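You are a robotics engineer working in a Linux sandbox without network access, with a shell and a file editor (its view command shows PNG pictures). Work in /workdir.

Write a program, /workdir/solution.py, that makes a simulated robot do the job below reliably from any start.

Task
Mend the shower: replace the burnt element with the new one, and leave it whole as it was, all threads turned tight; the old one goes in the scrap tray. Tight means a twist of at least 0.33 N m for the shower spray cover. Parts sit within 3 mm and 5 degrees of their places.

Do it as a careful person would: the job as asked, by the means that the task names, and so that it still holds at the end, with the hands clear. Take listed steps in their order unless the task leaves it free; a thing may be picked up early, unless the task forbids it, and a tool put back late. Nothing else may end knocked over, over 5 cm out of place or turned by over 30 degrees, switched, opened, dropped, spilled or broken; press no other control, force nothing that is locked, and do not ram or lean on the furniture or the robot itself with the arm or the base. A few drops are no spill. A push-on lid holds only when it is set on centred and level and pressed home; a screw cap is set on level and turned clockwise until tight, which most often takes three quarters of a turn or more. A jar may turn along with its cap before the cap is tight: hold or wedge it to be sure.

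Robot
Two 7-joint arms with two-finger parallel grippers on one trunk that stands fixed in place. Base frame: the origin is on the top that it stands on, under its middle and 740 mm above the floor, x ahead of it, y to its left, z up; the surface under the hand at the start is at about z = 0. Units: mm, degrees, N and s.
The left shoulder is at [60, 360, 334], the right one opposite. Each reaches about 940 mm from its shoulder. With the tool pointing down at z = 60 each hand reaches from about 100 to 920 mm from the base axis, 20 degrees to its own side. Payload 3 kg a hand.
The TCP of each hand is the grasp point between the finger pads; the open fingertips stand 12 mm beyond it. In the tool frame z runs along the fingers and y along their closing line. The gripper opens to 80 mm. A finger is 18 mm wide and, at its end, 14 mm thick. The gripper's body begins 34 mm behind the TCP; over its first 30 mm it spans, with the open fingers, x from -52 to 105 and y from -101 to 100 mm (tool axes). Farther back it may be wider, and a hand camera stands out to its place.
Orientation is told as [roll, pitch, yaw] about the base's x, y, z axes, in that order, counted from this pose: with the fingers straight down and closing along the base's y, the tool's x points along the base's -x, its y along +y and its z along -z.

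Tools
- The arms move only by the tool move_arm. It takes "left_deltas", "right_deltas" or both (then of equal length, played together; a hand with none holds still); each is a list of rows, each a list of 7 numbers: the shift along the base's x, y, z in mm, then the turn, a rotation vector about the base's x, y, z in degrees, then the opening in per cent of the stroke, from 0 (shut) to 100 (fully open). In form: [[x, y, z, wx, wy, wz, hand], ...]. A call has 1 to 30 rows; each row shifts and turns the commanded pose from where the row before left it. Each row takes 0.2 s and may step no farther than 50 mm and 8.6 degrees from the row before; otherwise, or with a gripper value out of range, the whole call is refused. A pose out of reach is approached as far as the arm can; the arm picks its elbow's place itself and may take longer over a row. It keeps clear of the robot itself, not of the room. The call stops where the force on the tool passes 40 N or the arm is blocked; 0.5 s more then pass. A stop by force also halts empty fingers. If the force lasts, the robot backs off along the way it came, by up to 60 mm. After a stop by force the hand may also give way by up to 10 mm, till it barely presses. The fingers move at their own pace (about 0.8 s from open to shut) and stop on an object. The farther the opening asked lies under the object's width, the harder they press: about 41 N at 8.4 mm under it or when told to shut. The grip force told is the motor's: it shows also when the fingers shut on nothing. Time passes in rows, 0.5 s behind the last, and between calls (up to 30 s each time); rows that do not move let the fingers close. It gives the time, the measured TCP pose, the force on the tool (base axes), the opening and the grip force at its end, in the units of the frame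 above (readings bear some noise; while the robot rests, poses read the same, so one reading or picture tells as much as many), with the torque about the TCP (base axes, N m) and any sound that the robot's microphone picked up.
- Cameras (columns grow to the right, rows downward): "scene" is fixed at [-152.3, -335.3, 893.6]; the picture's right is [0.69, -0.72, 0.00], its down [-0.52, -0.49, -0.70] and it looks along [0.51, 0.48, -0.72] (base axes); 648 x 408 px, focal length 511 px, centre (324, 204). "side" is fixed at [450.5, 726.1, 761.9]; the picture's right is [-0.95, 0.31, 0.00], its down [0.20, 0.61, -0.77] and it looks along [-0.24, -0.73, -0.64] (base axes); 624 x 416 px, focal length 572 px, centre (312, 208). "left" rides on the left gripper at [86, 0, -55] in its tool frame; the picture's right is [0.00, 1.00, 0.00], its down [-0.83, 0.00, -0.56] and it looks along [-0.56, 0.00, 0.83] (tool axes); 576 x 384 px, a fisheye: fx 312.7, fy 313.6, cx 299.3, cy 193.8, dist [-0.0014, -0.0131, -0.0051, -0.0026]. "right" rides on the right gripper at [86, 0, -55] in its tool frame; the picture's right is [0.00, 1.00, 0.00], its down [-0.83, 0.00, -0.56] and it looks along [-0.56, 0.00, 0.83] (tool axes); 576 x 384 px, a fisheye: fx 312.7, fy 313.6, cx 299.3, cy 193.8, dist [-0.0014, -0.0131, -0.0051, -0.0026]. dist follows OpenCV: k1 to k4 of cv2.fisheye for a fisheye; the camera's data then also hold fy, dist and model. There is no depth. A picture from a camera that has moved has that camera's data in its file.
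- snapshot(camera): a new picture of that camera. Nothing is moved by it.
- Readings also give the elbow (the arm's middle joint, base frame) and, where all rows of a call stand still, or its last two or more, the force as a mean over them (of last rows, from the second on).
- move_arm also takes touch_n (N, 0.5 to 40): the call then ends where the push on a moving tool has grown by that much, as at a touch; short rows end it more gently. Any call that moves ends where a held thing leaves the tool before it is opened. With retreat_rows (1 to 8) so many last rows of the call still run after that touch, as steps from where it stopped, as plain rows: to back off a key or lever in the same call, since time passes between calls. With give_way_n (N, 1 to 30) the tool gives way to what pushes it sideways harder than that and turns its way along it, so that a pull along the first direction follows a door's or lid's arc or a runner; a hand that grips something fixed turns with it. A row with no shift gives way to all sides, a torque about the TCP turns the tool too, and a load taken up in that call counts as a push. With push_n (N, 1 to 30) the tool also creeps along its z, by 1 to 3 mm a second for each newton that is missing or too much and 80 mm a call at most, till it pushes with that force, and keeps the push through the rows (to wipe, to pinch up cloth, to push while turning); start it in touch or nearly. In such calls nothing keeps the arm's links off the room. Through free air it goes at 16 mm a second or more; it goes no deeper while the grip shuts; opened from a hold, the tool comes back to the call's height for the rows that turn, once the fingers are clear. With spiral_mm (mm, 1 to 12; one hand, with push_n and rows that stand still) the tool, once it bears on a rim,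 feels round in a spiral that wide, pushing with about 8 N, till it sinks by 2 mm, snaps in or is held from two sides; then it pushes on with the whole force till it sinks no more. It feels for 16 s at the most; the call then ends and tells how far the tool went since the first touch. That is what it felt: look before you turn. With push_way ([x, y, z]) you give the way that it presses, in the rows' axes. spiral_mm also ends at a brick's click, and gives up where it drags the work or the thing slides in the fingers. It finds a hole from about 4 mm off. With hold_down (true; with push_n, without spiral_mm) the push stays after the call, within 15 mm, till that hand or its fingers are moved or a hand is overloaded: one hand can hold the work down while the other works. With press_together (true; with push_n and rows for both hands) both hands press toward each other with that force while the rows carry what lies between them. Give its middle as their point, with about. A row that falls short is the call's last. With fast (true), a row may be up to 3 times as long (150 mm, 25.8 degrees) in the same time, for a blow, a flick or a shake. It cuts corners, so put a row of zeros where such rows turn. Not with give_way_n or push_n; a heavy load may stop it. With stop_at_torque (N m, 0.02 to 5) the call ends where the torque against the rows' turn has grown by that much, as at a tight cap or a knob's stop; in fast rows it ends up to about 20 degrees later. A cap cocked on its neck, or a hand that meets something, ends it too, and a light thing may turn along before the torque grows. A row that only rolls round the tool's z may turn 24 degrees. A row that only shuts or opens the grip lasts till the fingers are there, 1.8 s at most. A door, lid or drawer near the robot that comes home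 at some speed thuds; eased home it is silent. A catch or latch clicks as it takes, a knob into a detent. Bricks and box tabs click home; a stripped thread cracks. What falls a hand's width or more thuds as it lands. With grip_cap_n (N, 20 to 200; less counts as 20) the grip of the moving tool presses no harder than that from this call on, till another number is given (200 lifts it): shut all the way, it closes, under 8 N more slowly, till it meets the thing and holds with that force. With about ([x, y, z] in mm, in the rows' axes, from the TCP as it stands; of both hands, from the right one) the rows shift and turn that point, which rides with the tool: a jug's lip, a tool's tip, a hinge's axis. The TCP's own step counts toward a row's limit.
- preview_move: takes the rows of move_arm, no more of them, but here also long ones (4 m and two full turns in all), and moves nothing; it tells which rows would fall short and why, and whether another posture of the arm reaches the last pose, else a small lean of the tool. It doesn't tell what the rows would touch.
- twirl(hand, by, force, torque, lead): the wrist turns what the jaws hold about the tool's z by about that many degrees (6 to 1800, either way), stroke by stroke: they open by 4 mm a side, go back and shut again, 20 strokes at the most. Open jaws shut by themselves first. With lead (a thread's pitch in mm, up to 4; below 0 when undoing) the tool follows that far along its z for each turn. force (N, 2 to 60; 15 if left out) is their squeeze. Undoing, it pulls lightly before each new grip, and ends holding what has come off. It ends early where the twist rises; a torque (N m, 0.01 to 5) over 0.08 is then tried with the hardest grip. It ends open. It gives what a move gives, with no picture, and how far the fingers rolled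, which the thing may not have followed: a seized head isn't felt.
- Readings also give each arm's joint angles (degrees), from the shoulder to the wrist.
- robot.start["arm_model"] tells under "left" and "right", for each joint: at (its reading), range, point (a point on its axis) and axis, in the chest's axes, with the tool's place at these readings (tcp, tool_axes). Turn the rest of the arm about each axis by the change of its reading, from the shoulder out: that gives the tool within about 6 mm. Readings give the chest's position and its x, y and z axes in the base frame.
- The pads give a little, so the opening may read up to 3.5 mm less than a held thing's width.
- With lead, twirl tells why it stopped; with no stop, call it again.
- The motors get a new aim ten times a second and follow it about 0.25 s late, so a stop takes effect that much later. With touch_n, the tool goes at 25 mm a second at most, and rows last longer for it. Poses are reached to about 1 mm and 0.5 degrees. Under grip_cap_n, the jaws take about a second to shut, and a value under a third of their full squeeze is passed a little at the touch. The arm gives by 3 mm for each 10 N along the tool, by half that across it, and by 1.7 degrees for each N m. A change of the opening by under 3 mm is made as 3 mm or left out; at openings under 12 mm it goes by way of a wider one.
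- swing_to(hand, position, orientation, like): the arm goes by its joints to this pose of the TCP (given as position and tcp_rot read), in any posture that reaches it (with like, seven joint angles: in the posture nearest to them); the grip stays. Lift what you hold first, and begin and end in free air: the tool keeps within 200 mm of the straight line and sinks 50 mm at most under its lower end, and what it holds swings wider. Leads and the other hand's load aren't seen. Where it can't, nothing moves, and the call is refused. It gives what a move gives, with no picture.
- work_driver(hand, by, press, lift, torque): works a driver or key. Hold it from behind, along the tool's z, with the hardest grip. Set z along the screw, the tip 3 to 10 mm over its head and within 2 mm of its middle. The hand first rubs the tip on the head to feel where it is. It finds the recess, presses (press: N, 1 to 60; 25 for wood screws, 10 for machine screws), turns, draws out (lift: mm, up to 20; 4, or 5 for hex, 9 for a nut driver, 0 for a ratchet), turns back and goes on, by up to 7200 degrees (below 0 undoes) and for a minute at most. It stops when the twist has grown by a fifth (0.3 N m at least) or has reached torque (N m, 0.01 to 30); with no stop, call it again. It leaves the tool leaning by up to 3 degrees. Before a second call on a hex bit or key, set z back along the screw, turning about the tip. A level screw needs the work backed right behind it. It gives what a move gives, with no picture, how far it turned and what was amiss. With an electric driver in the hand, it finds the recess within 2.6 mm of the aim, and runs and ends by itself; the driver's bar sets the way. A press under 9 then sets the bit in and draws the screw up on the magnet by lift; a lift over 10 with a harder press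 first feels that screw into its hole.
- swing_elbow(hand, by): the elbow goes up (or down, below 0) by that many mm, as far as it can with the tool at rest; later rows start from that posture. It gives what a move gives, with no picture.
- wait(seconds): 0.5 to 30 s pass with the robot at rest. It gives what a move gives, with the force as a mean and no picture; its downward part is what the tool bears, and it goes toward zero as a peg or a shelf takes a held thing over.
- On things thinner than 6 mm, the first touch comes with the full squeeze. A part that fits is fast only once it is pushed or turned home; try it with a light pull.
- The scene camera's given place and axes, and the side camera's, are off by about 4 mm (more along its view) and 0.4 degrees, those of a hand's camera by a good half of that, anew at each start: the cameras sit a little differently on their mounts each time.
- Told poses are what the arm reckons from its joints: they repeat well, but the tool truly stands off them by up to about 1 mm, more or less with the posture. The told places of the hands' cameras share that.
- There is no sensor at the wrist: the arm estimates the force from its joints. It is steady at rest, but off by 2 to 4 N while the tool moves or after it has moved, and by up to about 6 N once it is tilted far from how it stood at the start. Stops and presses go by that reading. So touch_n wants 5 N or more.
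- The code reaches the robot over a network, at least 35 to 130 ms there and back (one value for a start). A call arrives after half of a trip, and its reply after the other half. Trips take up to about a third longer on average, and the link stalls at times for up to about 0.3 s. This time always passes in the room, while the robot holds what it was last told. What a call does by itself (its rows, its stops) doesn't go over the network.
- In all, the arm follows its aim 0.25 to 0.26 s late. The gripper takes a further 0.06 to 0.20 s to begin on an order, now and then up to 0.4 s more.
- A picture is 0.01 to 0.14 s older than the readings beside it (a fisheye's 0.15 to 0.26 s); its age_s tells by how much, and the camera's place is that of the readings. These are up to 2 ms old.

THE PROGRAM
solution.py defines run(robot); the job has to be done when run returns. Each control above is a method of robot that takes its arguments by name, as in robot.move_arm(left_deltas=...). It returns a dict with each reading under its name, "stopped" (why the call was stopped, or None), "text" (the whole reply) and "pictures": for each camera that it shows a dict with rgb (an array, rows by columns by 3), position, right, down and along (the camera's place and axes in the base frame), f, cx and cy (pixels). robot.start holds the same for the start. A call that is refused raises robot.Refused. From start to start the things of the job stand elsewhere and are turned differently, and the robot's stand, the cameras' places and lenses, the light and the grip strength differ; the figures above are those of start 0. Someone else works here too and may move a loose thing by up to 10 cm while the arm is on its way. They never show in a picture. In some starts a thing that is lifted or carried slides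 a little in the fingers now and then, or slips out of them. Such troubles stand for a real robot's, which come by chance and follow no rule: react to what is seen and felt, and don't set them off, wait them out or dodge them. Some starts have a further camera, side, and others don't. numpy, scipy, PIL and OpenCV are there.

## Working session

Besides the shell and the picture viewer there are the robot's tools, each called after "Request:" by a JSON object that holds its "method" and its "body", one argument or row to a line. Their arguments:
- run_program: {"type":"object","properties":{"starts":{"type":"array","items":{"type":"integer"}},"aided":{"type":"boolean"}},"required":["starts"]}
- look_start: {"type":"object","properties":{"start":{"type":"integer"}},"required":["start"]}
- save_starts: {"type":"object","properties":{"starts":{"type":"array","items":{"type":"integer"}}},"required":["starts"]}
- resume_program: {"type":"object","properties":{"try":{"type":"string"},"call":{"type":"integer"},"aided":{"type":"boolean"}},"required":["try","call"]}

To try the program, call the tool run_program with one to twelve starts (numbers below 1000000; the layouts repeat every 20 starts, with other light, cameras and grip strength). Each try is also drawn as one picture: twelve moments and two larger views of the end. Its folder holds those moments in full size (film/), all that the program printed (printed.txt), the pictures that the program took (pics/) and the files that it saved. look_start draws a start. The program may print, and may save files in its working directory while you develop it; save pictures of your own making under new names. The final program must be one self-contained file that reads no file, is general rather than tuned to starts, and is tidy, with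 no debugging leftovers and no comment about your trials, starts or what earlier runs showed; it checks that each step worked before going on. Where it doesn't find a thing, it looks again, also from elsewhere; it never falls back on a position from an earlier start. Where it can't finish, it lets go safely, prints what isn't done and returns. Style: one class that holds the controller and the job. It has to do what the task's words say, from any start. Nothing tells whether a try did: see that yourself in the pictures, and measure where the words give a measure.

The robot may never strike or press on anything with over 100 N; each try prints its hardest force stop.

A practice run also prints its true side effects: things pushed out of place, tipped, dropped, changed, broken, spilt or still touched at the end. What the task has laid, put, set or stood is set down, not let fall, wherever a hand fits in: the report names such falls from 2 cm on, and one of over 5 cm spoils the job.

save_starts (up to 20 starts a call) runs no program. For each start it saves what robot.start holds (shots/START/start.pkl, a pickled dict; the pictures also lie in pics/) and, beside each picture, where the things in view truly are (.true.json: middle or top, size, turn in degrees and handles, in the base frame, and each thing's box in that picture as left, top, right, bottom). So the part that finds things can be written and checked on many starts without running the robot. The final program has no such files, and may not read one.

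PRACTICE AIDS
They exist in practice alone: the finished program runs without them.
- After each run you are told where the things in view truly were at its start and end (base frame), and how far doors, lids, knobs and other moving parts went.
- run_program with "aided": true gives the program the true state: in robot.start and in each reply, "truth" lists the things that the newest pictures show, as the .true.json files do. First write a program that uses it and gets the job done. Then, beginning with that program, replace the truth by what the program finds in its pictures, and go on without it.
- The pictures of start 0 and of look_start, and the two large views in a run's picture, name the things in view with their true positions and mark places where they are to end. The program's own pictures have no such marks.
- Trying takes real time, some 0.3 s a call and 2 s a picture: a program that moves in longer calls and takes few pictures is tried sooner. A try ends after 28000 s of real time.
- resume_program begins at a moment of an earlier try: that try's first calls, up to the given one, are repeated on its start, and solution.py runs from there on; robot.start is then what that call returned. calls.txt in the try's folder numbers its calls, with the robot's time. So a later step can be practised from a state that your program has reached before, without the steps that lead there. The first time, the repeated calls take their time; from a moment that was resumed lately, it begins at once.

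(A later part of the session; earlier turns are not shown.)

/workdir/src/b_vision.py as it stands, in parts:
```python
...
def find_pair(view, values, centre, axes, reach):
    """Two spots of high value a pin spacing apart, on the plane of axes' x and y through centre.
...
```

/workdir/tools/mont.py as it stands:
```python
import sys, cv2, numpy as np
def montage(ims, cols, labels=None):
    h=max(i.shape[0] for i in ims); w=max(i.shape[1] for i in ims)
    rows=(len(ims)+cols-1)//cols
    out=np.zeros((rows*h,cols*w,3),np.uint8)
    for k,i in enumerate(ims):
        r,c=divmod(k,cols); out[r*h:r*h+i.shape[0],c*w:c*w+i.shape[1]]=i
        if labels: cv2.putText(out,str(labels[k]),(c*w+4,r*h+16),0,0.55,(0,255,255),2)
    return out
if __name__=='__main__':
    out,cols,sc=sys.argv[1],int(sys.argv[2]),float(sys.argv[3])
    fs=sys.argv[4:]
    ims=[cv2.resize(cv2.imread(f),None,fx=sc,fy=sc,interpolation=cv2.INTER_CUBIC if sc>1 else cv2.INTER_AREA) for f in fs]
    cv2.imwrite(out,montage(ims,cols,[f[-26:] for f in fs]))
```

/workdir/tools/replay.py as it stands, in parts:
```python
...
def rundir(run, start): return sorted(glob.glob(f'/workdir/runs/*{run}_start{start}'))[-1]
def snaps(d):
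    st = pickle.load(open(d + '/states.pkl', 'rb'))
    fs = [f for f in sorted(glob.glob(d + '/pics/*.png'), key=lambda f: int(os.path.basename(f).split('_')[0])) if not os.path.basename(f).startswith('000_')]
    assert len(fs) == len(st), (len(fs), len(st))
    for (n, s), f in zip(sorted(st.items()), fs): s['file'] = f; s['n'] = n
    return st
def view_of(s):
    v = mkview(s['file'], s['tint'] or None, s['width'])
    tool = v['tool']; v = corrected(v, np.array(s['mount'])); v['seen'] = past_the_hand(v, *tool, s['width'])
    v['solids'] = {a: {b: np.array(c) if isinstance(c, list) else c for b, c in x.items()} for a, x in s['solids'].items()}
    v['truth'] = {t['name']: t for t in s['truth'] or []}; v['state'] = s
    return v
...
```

```bash
cd /workdir; for s in 1 8; do sed -n '/lower_in/,/feel_top ->/p' runs/025_start$s/log.txt | sed 's/^ *//; s/move_ r n[0-9]* *//; s/ J\[[^]]*\]//' | grep -v -e approach -e touch_down| cut -c1-130 | awk '/^#/{split($0,a,"F\\["); split(a[2],b,","); if (b[3]+0>3 || /heard/) print; next} {print}'; done | head -90; grep -h "feel_top ->\|touch_down ->" runs/025_start[0128]/log.txt | tr -s ' ' | tr '\n' ';'
```

```text
lower_in(element, 34)
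press(right, 117, 6)
#240 t431 [274.4,1.7,127.8] [0.0,-0.1,171.0] F[-0.33,-0.68,5.82] w21.6 g39.8 
#241 t433 [274.5,1.9,127.6] [0.1,-0.1,171.0] F[-1.25,-1.97,9.39] w21.6 g40.5 
press -> (9.23, False)
press(right, 117, 34)
#242 t434 [274.5,1.9,127.6] [0.1,-0.1,171.0] F[-1.23,-1.93,9.25] w21.6 g40.5 
#243 t435 [274.6,2.0,127.5] [0.1,-0.1,171.0] F[-2.03,-2.88,12.06] w21.6 g39.8 
#244 t436 [274.6,0.6,126.8] [-0.7,-0.4,171.0] F[-3.28,-9.94,15.38] w21.8 g40.0 {'heard': 'snap'}
press -> (6.13, True)
lower_in -> True
feel_top(element)
press(right, 135, 5)
#254 t449 [274.6,-0.3,145.4] [-0.1,-0.3,171.0] F[-1.44,-0.94,7.07] w0.0 g31.2 
#255 t450 [274.6,-0.2,145.4] [-0.1,-0.2,171.0] F[-2.21,-1.86,9.84] w0.0 g31.0 
press -> (7.76, False)
feel_top -> 0.40
lower_in(chamber, 36)
press(right, 124, 6)
#301 t510 [274.5,-0.2,133.5] [0.1,-0.2,104.0] F[-1.03,0.32,6.49] w42.1 g39.8 
#302 t511 [274.7,-0.3,133.5] [0.1,-0.3,104.0] F[-1.35,0.61,9.92] w42.1 g39.3 
press -> (8.70, False)
press(right, 124, 36)
#303 t513 [274.8,-0.2,133.5] [0.1,-0.3,104.0] F[-1.23,0.55,9.87] w42.1 g39.7 
#304 t514 [274.5,-0.1,133.5] [0.0,-0.2,104.0] F[-0.07,-0.29,12.34] w42.1 g40.3 
#305 t515 [274.8,0.2,133.3] [0.1,-0.3,104.0] F[-2.87,-1.41,19.02] w42.1 g39.8 
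#306 t516 [274.6,0.5,133.2] [0.1,-0.2,104.0] F[-2.02,-2.99,21.67] w42.1 g39.6 
#307 t518 [274.5,-0.1,132.0] [0.0,-0.3,104.1] F[-5.39,-3.31,25.64] w42.1 g39.8 {'heard': 'snap'}
press -> (15.77, True)
lower_in -> True
feel_top(chamber)
press(right, 142, 5)
#316 t530 [274.5,-0.4,152.1] [0.0,-0.2,104.1] F[0.43,-1.54,3.21] w0.0 g30.7 
#317 t531 [274.5,-0.3,152.0] [0.0,-0.2,104.1] F[-0.18,-2.56,7.07] w0.0 g30.6 
press -> (6.25, False)
feel_top -> 0.00
lower_in(strainer, 0)
press(right, 137.50, 6)
#363 t592 [275.1,0.0,144.6] [-0.4,0.0,104.4] F[-0.35,-0.72,3.77] w47.3 g40.3 
#364 t593 [275.1,-0.1,144.6] [-0.4,0.0,104.4] F[-0.5,0.69,7.32] w47.3 g39.8 
press -> (7.40, False)
lower_in -> True
feel_top(strainer)
press(right, 145, 5)
#374 t606 [274.8,-0.4,155.0] [-0.3,0.1,104.4] F[-1.69,-2.18,7.66] w0.0 g30.6 
press -> (6.27, False)
feel_top -> 0.00
lower_in(element, 34)
press(right, 117, 6)
#235 t403 [274.7,1.6,126.5] [0.1,0.1,179.8] F[-0.78,-2.01,3.19] w23.1 g40.2 
#236 t404 [274.8,1.6,126.4] [0.1,0.0,179.8] F[-1.76,-2.37,5.86] w23.1 g40.0 
press -> (6.21, False)
press(right, 117, 34)
#237 t406 [274.8,1.6,126.4] [0.1,0.1,179.8] F[-1.75,-2.42,5.83] w23.1 g39.9 
#238 t407 [274.9,1.9,126.2] [0.2,0.1,179.8] F[-3.31,-4.22,11.9] w23.1 g40.0 
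#239 t408 [274.7,1.7,126.1] [0.0,0.2,179.8] F[-1.45,-2.41,13.2] w23.1 g39.6 
#240 t409 [274.8,0.2,124.8] [-0.1,0.0,179.7] F[-3.79,-9.88,18.05] w23.1 g39.7 {'heard': 'snap'}
press -> (12.22, True)
lower_in -> True
feel_top(element)
press(right, 135, 5)
#250 t421 [275.5,-1.1,145.3] [-0.1,0.0,179.8] F[-1.17,-2.61,5.7] w0.0 g29.4 
press -> (5.76, False)
feel_top -> 0.30
lower_in(chamber, 36)
press(right, 124, 6)
#295 t477 [275.0,0.1,132.6] [-0.1,0.0,104.2] F[1.01,-0.96,3.63] w42.3 g40.2 
#296 t478 [275.2,0.0,132.4] [-0.1,-0.1,104.3] F[-0.12,-0.73,9.71] w42.3 g40.0 
press -> (8.56, False)
press(right, 124, 36)
#297 t480 [275.3,-0.1,132.4] [-0.1,-0.1,104.3] F[-0.03,-0.85,9.68] w42.3 g39.8 
#298 t481 [275.3,0.4,132.4] [0.1,0.1,104.3] F[-0.9,-3.94,13.25] w42.3 g40.2 
#299 t482 [275.4,0.3,132.3] [0.1,0.0,104.3] F[-2.37,-3.98,19.01] w42.3 g39.9 
#300 t483 [275.3,0.1,132.3] [0.0,-0.1,104.3] F[-0.81,-1.81,20.63] w42.3 g40.1 
#301 t484 [274.9,0.1,131.2] [0.2,0.0,104.3] F[-1.64,-5.41,24.02] w42.3 g40.3 {'heard': 'snap'}
press -> (14.34, True)
lower_in -> True
feel_top(chamber)
press(right, 142, 5)
#311 t497 [275.4,-0.0,152.2] [0.1,-0.1,104.3] F[-0.77,-2.11,6.11] w0.0 g29.4 
press -> (6.00, False)
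feel_top -> 0.20
lower_in(strainer, 0)
press(right, 137.50, 6)
#350 t546 [275.8,-0.3,145.4] [-0.1,-0.2,104.0] F[-0.04,-2.38,6.85] w47.4 g39.8 
press -> (6.70, False)
#351 t547 [275.8,-0.3,145.4] [-0.1,-0.2,104.0] F[0.3,-1.8,4.6] w47.4 g39.4 
lower_in -> True
feel_top(strainer)
press(right, 145, 5)
 touch_down -> 58.30; touch_down -> 13.30; touch_down -> 46.70; touch_down -> 43.70; touch_down -> 16.20; touch_down -> 58.20; touch_down -> 14.20; touch_down -> 46.40; touch_down -> 42.70; touch_down -> 145.40; feel_top -> 0.40; touch_down -> 152.00; feel_top -> 0.00; touch_down -> 155.00; feel_top -> 0.00; touch_down -> 59.90; touch_down -> 13.20; touch_down -> 46.60; touch_down -> 43.70; touch_down -> 58.80; touch_down -> 13.60; touch_down -> 46.40; touch_down -> 42.50; touch_down -> 145.30; feel_top -> 0.30; touch_down -> 152.20; feel_top -> 0.20; touch_down -> 155.00; feel_top -> 0.00;
```

```bash
cd /workdir; cat > /tmp/t.py <<'E'
exec(open('/workdir/tools/replay.py').read())
for r,s,ns in (('024',1,(181,194)),('025',1,(191,207)),('025',8,(185,201))):
    st=snaps(rundir(r,s))
    for n in ns:
        v=view_of(st[n]); pos,ax=v['tool']
        c=pos+ax@[-10.5+23.5,0,4.5]
        print(n,find_pair(v,v['brass'],c,ax[:,[1,2,0]],8), v['truth']['new element']['centre'],pos)
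E
python3 /tmp/t.py; grep -n "snap right" -A1 runs/025_start8/log.txt | grep -A1 -e "#22[0-9]" | cut -c1-400; tail -5 runs/025_start8/log.txt | cut -c1-100; cat shots/5/*left*.true.json 2>/dev/null | head -c 900
```

```text
181 (array([-0.13, -0.6 ]), np.float64(79.14878352697828)) [304.0, -244.0, 12.0] [ 308.48 -241.76   14.82]
194 (array([ 0.27, -0.69]), np.float64(78.66214625538821)) [420.0, 3.0, 218.0] [419.94   9.43 215.03]
191 (array([ 0.34, -1.7 ]), np.float64(80.0016470358693)) [304.0, -244.0, 12.0] [ 308.36 -241.16   13.74]
207 (array([ 0.07, -1.55]), np.float64(78.59282909524795)) [420.0, 4.0, 219.0] [419.56   9.4  215.95]
185 (array([-0.02, -1.5 ]), np.float64(90.19698373365199)) [170.0, -152.0, 12.0] [ 169.48 -146.15   13.81]
201 (array([ 0.26, -1.64]), np.float64(90.24100715404174)) [419.0, 4.0, 220.0] [419.02  10.37 216.5 ]
469:    #225 snap right
470-       T red seal [478,-62,28] y-113 t0; strainer [441,141,6] y-97 t0; new element [275,1,129] y-91 t2; blue heating chamber [478,-62,28] y-113 t0; spray cover [401,-198,34] y-121 t0; burnt element [257,227,16] y99 t90; scrap tray [261,185,15] y-90 t0
    stand_by(left)
      #417 move_ l n1  t700 [399.4,560.0,394.1] [-0.1,-0.3,-10.0] F[-0.9,-0.4,0.3] w79.8 g0.0 J[-27,
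    stand_by(right)
      #418 move_ r n4  t701 [296.3,2.0,394.6] [-0.4,-4.0,6.2] F[-1.3,-0.8,-1.3] w79.8 g0.1 J[8,-34,4
      #419 move_ r n15  t705 [399.8,-560.3,393.7] [0.0,0.0,10.0] F[0.8,-0.9,-0.6] w79.8 g0.0 J[-19,-
```

```bash
cd /workdir; ls; wc -l src/*.py; cat tools/build.sh; cat src/a_geometry.py src/b_vision.py
```

```text
exp
pics
runs
shots
solution.py
src
start0
tools
v
  142 src/a_geometry.py
  241 src/b_vision.py
  101 src/c_finders.py
  243 src/d_control.py
  541 src/e_job.py
 1268 total
#!/bin/bash
cd /workdir; cat src/[a-e]_*.py > solution.py
[ "$1" = dev ] && cat tools/devlog.py >> solution.py
python3 -c "import solution" && python3 -m pyflakes solution.py 2>/dev/null; rm -rf __pycache__; wc -l solution.py
"""Mends the electric shower with two arms.

One hand, the fitter, takes off the cover, the strainer and the chamber with its seal, lays the
burnt element in the scrap tray and builds the shower up again. The other hand, the helper, picks
up the new element, passes it over head first and shows the fitter where its pins are.
Lengths are in mm, angles in degrees, forces in N.
"""
import itertools

import cv2
import numpy as np
from scipy import ndimage
from scipy.optimize import least_squares, minimize
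from scipy.spatial.transform import Rotation

UP = np.array([0.0, 0.0, 1.0])
DOWN = np.diag([-1.0, 1.0, -1.0])
SIDE = {"left": 1, "right": -1}
CAMERA = np.array([86.0, 0.0, -55.0])
CAMERA_SLANT = 34
ROLL_MIDDLE, ROLL_SPAN = -45, 164
WORK_AREA = (300, 0), (340, 680)

# The parts: heights in the whole shower, how far under its top each is gripped, and their outlines
# as (height, radius) rings with the material that shows them.
PARTS = {
    "cover": dict(top=154, height=67, depth=8, width=57, look="pale", rings=((0, 50.5), (22, 50), (38, 42), (67, 28))),
    "strainer": dict(top=143, height=11, depth=-2.5, width=49, look="pale", rings=((10, 23.5), (11, 23.5))),
    "chamber": dict(top=140, height=55, depth=8, width=43.5, look="blue", rings=((31, 22), (55, 22))),
    "element": dict(top=133, height=47, depth=8, width=22),
}
RIM_TOP, SOCKET_TOP, TRAY_FLOOR = 97, 92, 4
HOLE_RINGS = np.array([6.5, 13.5, 20.5])
ELEMENT_RADIUS, ELEMENT_BODY, PIN_LENGTH, PIN_SPACING = 11.5, 41, 6, 12
TIGHT = 0.55


# Geometry

def turn(vector):
    """The matrix of a rotation vector."""
    return Rotation.from_rotvec(np.asarray(vector, float), degrees=True).as_matrix()


def heading(angle):
    return np.array([np.cos(np.radians(angle)), np.sin(np.radians(angle)), 0.0])


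def bearing(vector):
    return np.degrees(np.arctan2(vector[1], vector[0]))


def wrap(angle, period=360):
    return (angle + period / 2) % period - period / 2


def unit(vector):
    return vector / max(np.linalg.norm(vector), 1e-9)


def at(point, height):
    return np.array([point[0], point[1], height], float)


def apart(a, b):
    """Distance in plan."""
    return float(np.hypot(a[0] - b[0], a[1] - b[1]))


def attitude(yaw, lean=(0, 0, 0)):
    """Axes of a tool that points down, is turned by yaw and then leant by a rotation vector."""
    return turn(lean) @ turn(yaw * UP) @ DOWN


def yaw_and_lean(axes):
    lean = unit(np.cross(-UP, axes[:, 2])) * np.degrees(np.arccos(np.clip(-axes[2, 2], -1, 1)))
    return bearing(-(turn(-lean) @ axes)[:, 0]), lean


def circle(centre, axis, radius, count=32):
    first = unit(np.cross(axis, UP if abs(axis[2]) < 0.9 else heading(0)))
    angles = np.linspace(0, 2 * np.pi, count, endpoint=False)[:, None]
    return centre + radius * (np.cos(angles) * first + np.sin(angles) * np.cross(axis, first))


def plan_grid(centre, half, step):
    """Points in plan, indexed by x and then y."""
    lines = [c + np.arange(-h, h + step / 2, step) for c, h in zip(centre[:2], half)]
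    return np.stack(np.meshgrid(*lines, indexing="ij"), -1)


def raised(points, height):
    return np.concatenate([points[..., :2], np.full(points.shape[:-1] + (1,), float(height))], -1)


def ramp(value, low, high):
    return np.clip((value - low) / (high - low), 0, 1)


# Obstacles: upright prisms with rounded corners, which may be hollow or have a front that leans back

def block(centre, yaw, half, top, rounding=0.0, slope=None, wall=np.inf):
    return dict(centre=np.array(centre[:2], float), yaw=yaw, half=np.array(half, float), top=top,
                rounding=rounding, slope=slope, wall=wall)


def column(centre, radius, top):
    return block(centre, 0, (radius, radius), top, radius)


def distance_to(solid, points):
    """Signed distance of points from a prism."""
    local = (points[..., :2] - solid["centre"]) @ turn(solid["yaw"] * UP)[:2, :2]
    beyond = np.abs(local) - solid["half"] + solid["rounding"]
    side = np.linalg.norm(np.maximum(beyond, 0), axis=-1) + np.minimum(beyond.max(-1), 0) - solid["rounding"]
    side = np.maximum(side, -side - solid["wall"])
    over = points[..., 2] - solid["top"]
    gap = np.hypot(np.maximum(side, 0), np.maximum(over, 0)) + np.minimum(np.maximum(side, over), 0)
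    if solid["slope"]:
        face = points[..., 2] - solid["slope"] * (local[..., 0] + solid["half"][0])
        gap = np.maximum(gap, face / np.hypot(1, solid["slope"]))
    return gap


def box_points(xs, ys, zs, step):
    lines = [np.linspace(a, b, int(np.ceil((b - a) / step)) + 1) for a, b in (xs, ys, zs)]
    return np.array(list(itertools.product(*lines)))


def hand_points(width):
    """Points on the fingers, and on the rest of the hand and its wrist, in the tool's frame."""
    finger = np.concatenate([box_points((-9, 9), (0, 13), (-5, 12), 9), box_points((-10, 10), (12, 26), (-30, -20), 14)])
    finger = finger + [0, width / 2, 0]
    body = [box_points((-17, 17), (-100, 100), (-34, -34), 17), box_points((-21, 21), (-101, 101), (-105, -60), 42),
            box_points((-52, -52), (-16, 16), (-79, -44), 18), box_points((-25, 25), (-95, 95), (-155, -125), 50)]
    body += [box_points((x, x), (-14, 14), (z, z), 28) for x, z in ((97, -48), (109, -68), (73, -60), (86, -81), (50, -78))]
    body += [circle(z * UP, UP, 52, 10) for z in (-140, -180, -220, -265)]
    return np.concatenate([finger, finger * [1, -1, 1]]), np.concatenate(body)


def cylinder(centre, axis, radius, length):
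    return np.concatenate([circle(centre + end * length / 2 * axis, axis, radius) for end in (-1, 1)])


# Pictures

def distortion(angle, view):
    return angle * np.polyval([*view["dist"][::-1], 1], angle ** 2)


def project(view, points):
    """Column and row of points in a fisheye picture."""
    local = (points - view["origin"]) @ view["axes"].T
    radial = np.hypot(local[..., 0], local[..., 1]) + 1e-9
    angle = np.minimum(np.arctan2(radial, local[..., 2]), 1.35)
    return view["centre"] + view["focal"] * local[..., :2] * (distortion(angle, view) / radial)[..., None]


def rays(view, pixels):
    flat = (pixels - view["centre"]) / view["focal"]
    radial = np.linalg.norm(flat, axis=-1) + 1e-9
    angle = radial
    for _ in range(6):
        angle = angle + radial - distortion(angle, view)
    return np.concatenate([flat * (np.sin(angle) / radial)[..., None], np.cos(angle)[..., None]], -1) @ view["axes"]


def pick(image, pixels):
    return ndimage.map_coordinates(image, [pixels[..., 1], pixels[..., 0]], order=1)


def sample(view, name, points):
    return pick(view[name], project(view, points))


def tints(rgb):
    """Log brightness, and the logs of red and of blue over green."""
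    logs = np.log(cv2.GaussianBlur(np.asarray(rgb, np.float32), (0, 0), 0.8) + 4)
    return logs.mean(-1), logs[..., 0] - logs[..., 1], logs[..., 2] - logs[..., 1]


def materials(rgb, table_tint):
    """How much each pixel looks like each material, judged against the table's own tint."""
    light, red, blue = tints(rgb)
    red, blue = red - table_tint[0], blue - table_tint[1]
    grey = ramp(blue + 0.25 * np.minimum(red, 0.2), 0.06, 0.17) * ramp(red, 0.62, 0.5) * ramp(blue - red, 0.36, 0.26)
    dark = ramp(np.median(light) - light, 1.05, 1.35) * ramp(red, 0.75, 0.55) * ramp(blue - red, 0.6, 0.3)
    return dict(light=light, pale=grey * (1 - dark), dark=dark,
                table=(1 - grey) * ramp(red, 0.3, 0.2) * ramp(np.abs(blue), 0.2, 0.12),
                wood=ramp(red, 0.2, 0.3) * ramp(red, 0.72, 0.6) * ramp(blue, 0.06, 0),
                red=ramp(red, 0.55, 0.75), blue=ramp(blue - red, 0.3, 0.6),
                brass=ramp(red - blue, 0.2, 1.0) * ramp(blue, 0, -0.2))


def all_rays(view, step):
    rows, columns = view["light"].shape
    lines = [np.arange(step / 2 - 0.5, count, step) for count in (columns, rows)]
    return rays(view, np.stack(np.meshgrid(*lines), -1))


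def full_size(view, mask):
    return cv2.resize(mask.astype(np.float32), view["light"].shape[::-1], interpolation=cv2.INTER_LINEAR)


def past_the_hand(view, position, axes, width):
    """The pixels that the camera's own hand doesn't fill."""
    way, eye = all_rays(view, 2) @ axes, (view["origin"] - position) @ axes
    hidden = way[..., 2] < -0.36 * way[..., 0]
    for x in np.linspace(-10, 10, 9):
        reach = (x - eye[0]) / np.minimum(way[..., 0], -1e-6)
        y, z = np.abs(eye[1] + reach * way[..., 1]) - width / 2, eye[2] + reach * way[..., 2]
        hidden |= (z < 14) & (y > -2) & (y < 17 + 14 * ramp(z, 0, -20))
    return full_size(view, ~hidden)


def without(view, solids, floor=0):
    """The view with what these solids hide of the level at floor marked as unseen."""
    way = all_rays(view, 4)
    length = (view["origin"][2] - floor) / np.maximum(-way[..., 2], 1e-6)
    gone, free = np.zeros_like(length), length < 1500
    while (going := free & (gone < length)).any():
        points = view["origin"] + gone[going, None] * way[going]
        gap = np.min([distance_to(solid, points) for solid in solids], 0)
        free[going] = gap > 2
        gone[going] += np.maximum(gap, 6)
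    return dict(view, seen=view["seen"] * full_size(view, free))


def in_any(views, name, points):
    return np.max([sample(view, name, points) * sample(view, "seen", points) for view in views], 0)


def in_all(views, name, points):
    """The least share of a material among the views that show each point; 0 where none does."""
    seen = np.array([sample(view, "seen", points) > 0.5 for view in views])
    return np.where(seen, [sample(view, name, points) for view in views], 1).min(0) * seen.any(0)


def filtered(image, kernel):
    return cv2.filter2D(image.astype(np.float32), -1, (kernel / kernel.sum()).astype(np.float32),
                        borderType=cv2.BORDER_CONSTANT)


def ring_mean(image, step, inner, outer):
    radius = np.linalg.norm(plan_grid((0, 0), [step * np.ceil(outer / step)] * 2, step), axis=-1)
    return filtered(image, (radius >= inner) & (radius <= outer))


def peak(image):
    return np.unravel_index(np.argmax(image), image.shape)


def fit_box(inside, outside, grid, half, yaws, band, front_only=False):
    """Score, centre and yaw of the rectangle that has the one map just inside it and the other just outside."""
    step = grid[1, 0, 0] - grid[0, 0, 0]
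    cells = plan_grid((0, 0), [step * np.ceil((np.hypot(*half) + band) / step)] * 2, step)
    best = (-1, None, None)
    for yaw in yaws:
        local = cells @ turn(yaw * UP)[:2, :2]
        edge = (np.abs(local) - half).max(-1)
        used = (np.abs(edge) < band) & ((local[..., 0] < 40 - half[0]) | (not front_only))
        score = filtered(inside, used & (edge < 0)) * filtered(outside, used & (edge >= 0))
        best = max(best, (float(score.max()), grid[peak(score)], yaw), key=lambda found: found[0])
    return best


def blobs(image, grid, count, spacing):
    """Places and strengths of the strongest peaks of a map on a regular grid."""
    step = np.linalg.norm(grid[1, 0] - grid[0, 0])
    top = (image == ndimage.maximum_filter(image, 2 * int(spacing / step) + 1)) & (image > 0)
    top[[0, -1]] = top[:, [0, -1]] = False
    found = []
    for i, j in sorted(np.argwhere(top).tolist(), key=lambda cell: -image[tuple(cell)])[:count]:
        place = grid[i, j].copy()
        for a, b in (((i - 1, j), (i + 1, j)), ((i, j - 1), (i, j + 1))):
            bend = max(2 * image[i, j] - image[a] - image[b], 1e-9)
            place += (grid[b] - grid[i, j]) * (image[b] - image[a]) / (2 * bend)
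        found.append((place, float(image[i, j])))
    return found


def dark_spots(view, centre, reach, size, count):
    """The darkest spots of about this radius on the level plane round centre."""
    step = size / 3
    grid = raised(plan_grid(centre, (reach, reach), step), centre[2])
    light = sample(view, "light", grid)
    depth = ndimage.gaussian_filter(light, 5) - ndimage.gaussian_filter(light, 2)
    return blobs(depth * (ndimage.minimum_filter(sample(view, "seen", grid), 9) > 0.9), grid, count, 2 * size)


def spray_holes(view, near, reach=15):
    """The middle of the cover's three rings of holes, in space, or None."""
    spots = np.array([place for place, _ in dark_spots(view, near, reach + 24, 1.1, 90)]).reshape(-1, 3)[:, :2]
    if len(spots) < 20:
        return None

    def misses(fit, points):
        radius = np.linalg.norm(points - fit[..., None, :2], axis=-1) / fit[..., 2:]
        return radius - HOLE_RINGS[np.abs(radius[..., None] - HOLE_RINGS).argmin(-1)]

    tries = np.concatenate([raised(plan_grid(near, (reach, reach), 0.7), s).reshape(-1, 3) for s in (0.92, 0.96, 1, 1.04, 1.08)])
    fit = tries[np.argmax(np.exp(-2 * misses(tries, spots) ** 2).sum(-1))]
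    for limit in (1.2, 0.6):
        holes = spots[np.abs(misses(fit, spots)) < limit]
        if len(holes) < 24:
            return None
        fit = least_squares(misses, fit, args=(holes,), loss="soft_l1", f_scale=0.15).x
    if np.median(np.abs(misses(fit, holes))) > 0.17:
        return None
    return view["origin"] + (at(fit, near[2]) - view["origin"]) / fit[2]


def outline_contrast(view, name, points, band):
    """Along the outline of the points' convex hull: how much more of a material lies inside than outside."""
    pixels = project(view, points)
    hull = pixels[cv2.convexHull(pixels.astype(np.float32), returnPoints=False)[:, 0]]
    edges = np.roll(hull, -1, 0) - hull
    lengths = np.linalg.norm(edges, axis=1) + 1e-9
    pieces = np.ceil(lengths / 2).astype(int)
    edge = np.repeat(np.arange(len(hull)), pieces)
    share = (np.arange(len(edge)) - (np.cumsum(pieces) - pieces)[edge] + 0.5) / pieces[edge]
    line = hull[edge] + share[:, None] * edges[edge]
    scale = view["focal"][0] / np.linalg.norm(points.mean(0) - view["origin"])
    outward = (edges[:, ::-1] * [1, -1] / lengths[:, None])[edge] * max(band * scale, 1.5)
    probes = line + np.array([-1, -0.4, 0.4, 1])[:, None, None] * outward
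    weights = (lengths / pieces)[edge] * pick(view["seen"], probes).min(0) / lengths.sum()
    return weights @ (np.array([0.5, 0.5, -0.5, -0.5]) @ pick(view[name], probes)), weights.sum()


def fit_outline(views, name, shape, start, steps, cost=lambda fit: 0, bands=(4, 1.5)):
    """Fit the convex bodies shape(fit) to a material's outline; gives the fit and its contrast."""
    def contrast(fit, band):
        found = np.array([outline_contrast(view, name, body, band) for body in shape(fit) for view in views])
        return found[:, 0].mean() / max(found[:, 1].mean(), 0.4)

    fit = np.array(start, float)
    for band in bands:
        simplex = np.vstack([fit, fit + np.diag(steps) * band / 4])
        fit = minimize(lambda f: cost(f) - contrast(f, band), fit, method="Nelder-Mead",
                       options=dict(initial_simplex=simplex, xatol=0.2, fatol=2e-3, maxfev=200)).x
    return fit, contrast(fit, bands[-1])


def corrected(view, error):
    """The view with its camera shifted and turned, in its own axes, by the error of its mount."""
    return dict(view, origin=view["origin"] + error[:3] @ view["axes"], axes=turn(error[3:]) @ view["axes"])


def fit_mount(sightings, height):
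    """The mount's error and the place of a mark at a known height, from (view, place seen) pairs."""
    def misses(fit):
        mark, out = at(fit[6:], height), [fit[:3] / 3, fit[3:6] / 0.25]
        for view, seen in sightings:
            true, told = corrected(view, fit[:6]), view["axes"] @ (seen - view["origin"])
            miss = true["axes"] @ (mark - true["origin"]) - told
            along = (miss @ unit(told)) * unit(told)
            out.append((miss - along) / 0.2 + along / (0.4 * (np.linalg.norm(told) / 140) ** 2))
        return np.concatenate(out)

    fit = least_squares(misses, np.r_[np.zeros(6), sightings[0][1][:2]], loss="soft_l1", f_scale=2)
    return fit.x[:6], fit.x[6:], float(np.abs(fit.fun[6:]).max())


def find_pair(view, values, centre, axes, reach):
    """Two spots of high value a pin spacing apart, on the plane of axes' x and y through centre.

    Gives their middle and the direction of their line in that plane, or None.
    """
    step, half = 0.4, reach + PIN_SPACING
    plane = plan_grid((0, 0), (half, half), step)
    image = pick(values, project(view, centre + plane @ axes[:, :2].T))
    image = ndimage.gaussian_filter(image, 1 / step) - ndimage.gaussian_filter(image, 4 / step)
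    middles = plan_grid((0, 0), (reach, reach), 0.6).reshape(-1, 1, 2)
    arms = np.array([PIN_SPACING / 2 * heading(angle)[:2] for angle in range(0, 180, 6)])
    pairs = np.array([middles + arms, middles - arms]).reshape(2, -1, 2)
    strengths = pick(image, (pairs[..., ::-1] + half) / step).min(0)
    if strengths.max() < 0.15:
        return None
    spots, weights = pairs[:, strengths.argmax()], np.maximum(image - 0.3 * strengths.max(), 0)
    for _ in range(3):
        near = weights * (np.linalg.norm(plane - spots[:, None, None], axis=-1) < 5.5)
        spots = np.tensordot(near, plane, 2) / near.sum((1, 2))[:, None]
    return (spots.mean(0), bearing(spots[0] - spots[1])) if abs(apart(*spots) - PIN_SPACING) < 2 else None
```

```bash
cd /workdir; cat src/c_finders.py
```

```text
# Finding the things of the job

def find_shower(views):
    """The shower's axis in plan: a pale dome with the cradle's wood all round its foot."""
    grid = plan_grid(*WORK_AREA, 4)
    dome = ring_mean(in_all(views, "pale", raised(grid, 148)), 4, 0, 26)
    foot = ring_mean(in_any(views, "wood", raised(grid, 14)), 4, 54, 62)
    score = dome * foot
    return grid[peak(score)] if score.max() > 0.25 else None


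def find_cradle(views, axis):
    """The cradle's plate and cheeks, and the shower's pipe."""
    grid = plan_grid(axis, (130, 130), 2)
    table = in_any(views, "table", raised(grid, 6))
    _, _, yaw = fit_box(1 - table, table, grid, (64, 86), np.arange(-90, 90, 1.5), 8)
    pipe = np.array([axis + out * heading(yaw)[:2] for out in (75, 85, 95)])
    if in_all(views, "pale", raised(pipe, 55)).mean() < in_all(views, "pale", raised(2 * axis - pipe, 55)).mean():
        yaw += 180
    return dict(plate=block(axis, yaw, (64, 86), 15), cheeks=block(axis, yaw, (42, 72), 67),
                pipe=block(axis + 70 * heading(yaw)[:2], yaw, (36, 11), 68))


def find_board(views, name, half, height, known=()):
    """Centre and yaw of a rectangle of one material that stands on the table, or None."""
    grid = raised(plan_grid(*WORK_AREA, 4), height)
    stuff = in_all(views, name, grid)
    for solid in known:
        stuff[distance_to(solid, raised(grid, 1)) < 12] = 0
    size = np.hypot(*half)
    score = ring_mean(stuff, 4, 0, min(half)) * ramp(ring_mean(in_any(views, "table", grid), 4, size, size + 30), 0, 0.3)
    if score.max() < 0.5:
        return None
    grid = plan_grid(grid[peak(score)], (size + 44, size + 44), 2)
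    stuff = in_all(views, name, raised(grid, height))
    score, centre, yaw = fit_box(stuff, 1 - stuff, grid, half, np.arange(-90, 90, 3), 7)
    return (centre, yaw) if score > 0.4 else None


def find_leaflet(views):
    """The leaflet's stand, from the straight edge that it makes with the table."""
    grid = plan_grid((400, 0), (450, 750), 6)
    table = in_any(views, "table", raised(grid, 0))
    paper = np.minimum(1 - table, in_any(views, "pale", raised(grid, 0)))
    score, centre, yaw = fit_box(paper, table, grid, (97, 210), np.arange(-60, 60, 2), 18, front_only=True)
    return block(centre, yaw, (100, 230), 270, slope=2.0) if score > 0.2 else None


def loose_things(views, name, radius, height, count=3):
    """Places where a thing of about this radius and material may lie, the likeliest first."""
    grid = raised(plan_grid(*WORK_AREA, 3), height)
    stuff = in_all(views, name, grid)
    ground = np.max([in_any(views, kind, grid) for kind in ("table", "wood", "red")], 0)
    around = ring_mean(ground, 3, 1.3 * radius + 12, 1.3 * radius + 30)
    score = ring_mean(stuff, 3, 0, radius) * around ** 2
    return [place for place, strength in blobs(score, grid, count, 2 * radius) if strength > 0.1]


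def find_standing(view, part, near):
    """Where in plan a round part stands on the table close to near, or None."""
    rings = np.concatenate([circle(height * UP, UP, radius) for height, radius in part["rings"]])
    tries = plan_grid(near, (12, 12), 6).reshape(-1, 2)
    start = max(tries, key=lambda place: outline_contrast(view, part["look"], rings + at(place, 0), 6)[0])
    fit, contrast = fit_outline([view], part["look"], lambda place: [rings + at(place, 0)], start, (3, 3))
    return fit if contrast > 0.45 else None


def slanted(yaw, slant):
    return heading(yaw) * np.cos(np.radians(slant)) + UP * np.sin(np.radians(slant))


def find_lying(views, name, near, reach=20):
    """Middle of the body of an element that lies or leans close to near, and the way its pins point; or None."""
    grid = plan_grid(near, (reach + 32, reach + 32), 1.5)
    stuff = in_all(views[:1], name, raised(grid, near[2]))
    score, centre, yaw = fit_box(stuff, 1 - stuff, grid, (ELEMENT_BODY / 2, 10), np.arange(0, 180, 7.5), 6)
    if score < 0.25:
        return None

    def ceramic_ends(fit):
        axis = slanted(*fit[3:])
        return [cylinder(fit[:3] + out * axis, axis, ELEMENT_RADIUS, length) for out, length in ((-15.25, 10.5), (17.75, 5.5))]

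    def unlikely(fit):
        lowest = fit[2] - ELEMENT_BODY / 2 * abs(np.sin(np.radians(fit[4]))) - ELEMENT_RADIUS * np.cos(np.radians(fit[4]))
        return 0.0015 * abs(fit[4]) + 0.03 * abs(lowest - near[2] + ELEMENT_RADIUS)

    def pins(fit):
        """How much more brass there is just beyond the base than farther out."""
        axis = slanted(*fit[3:])
        close, far = (np.concatenate([circle(fit[:3] + out * axis, axis, 6, 24) for out in outs]) for outs in ((23, 25), (31, 33)))
        return np.mean([np.sort(sample(view, "brass", close))[-6:].mean() - sample(view, "brass", far).mean() for view in views])

    fits = [fit_outline(views, name, ceramic_ends, [*centre, near[2] + abs(slant) / 3, yaw + way, slant], (3, 3, 2, 8, 8), unlikely, (3, 1.5))
            for way in (0, 180) for slant in (0, -22, 22)]
    fit, contrast = max(fits, key=lambda found: found[1] - unlikely(found[0]) + 0.1 * pins(found[0]))
    DEBUG.append((score, contrast, pins(fit), sorted(c - unlikely(f) + 0.1 * pins(f) for f, c in fits if abs(wrap(f[3] - fit[3])) > 90)[-1] - (contrast - unlikely(fit) + 0.1 * pins(fit))))
    return (fit[:3], slanted(*fit[3:])) if contrast > 0.3 else None
DEBUG=[]
```

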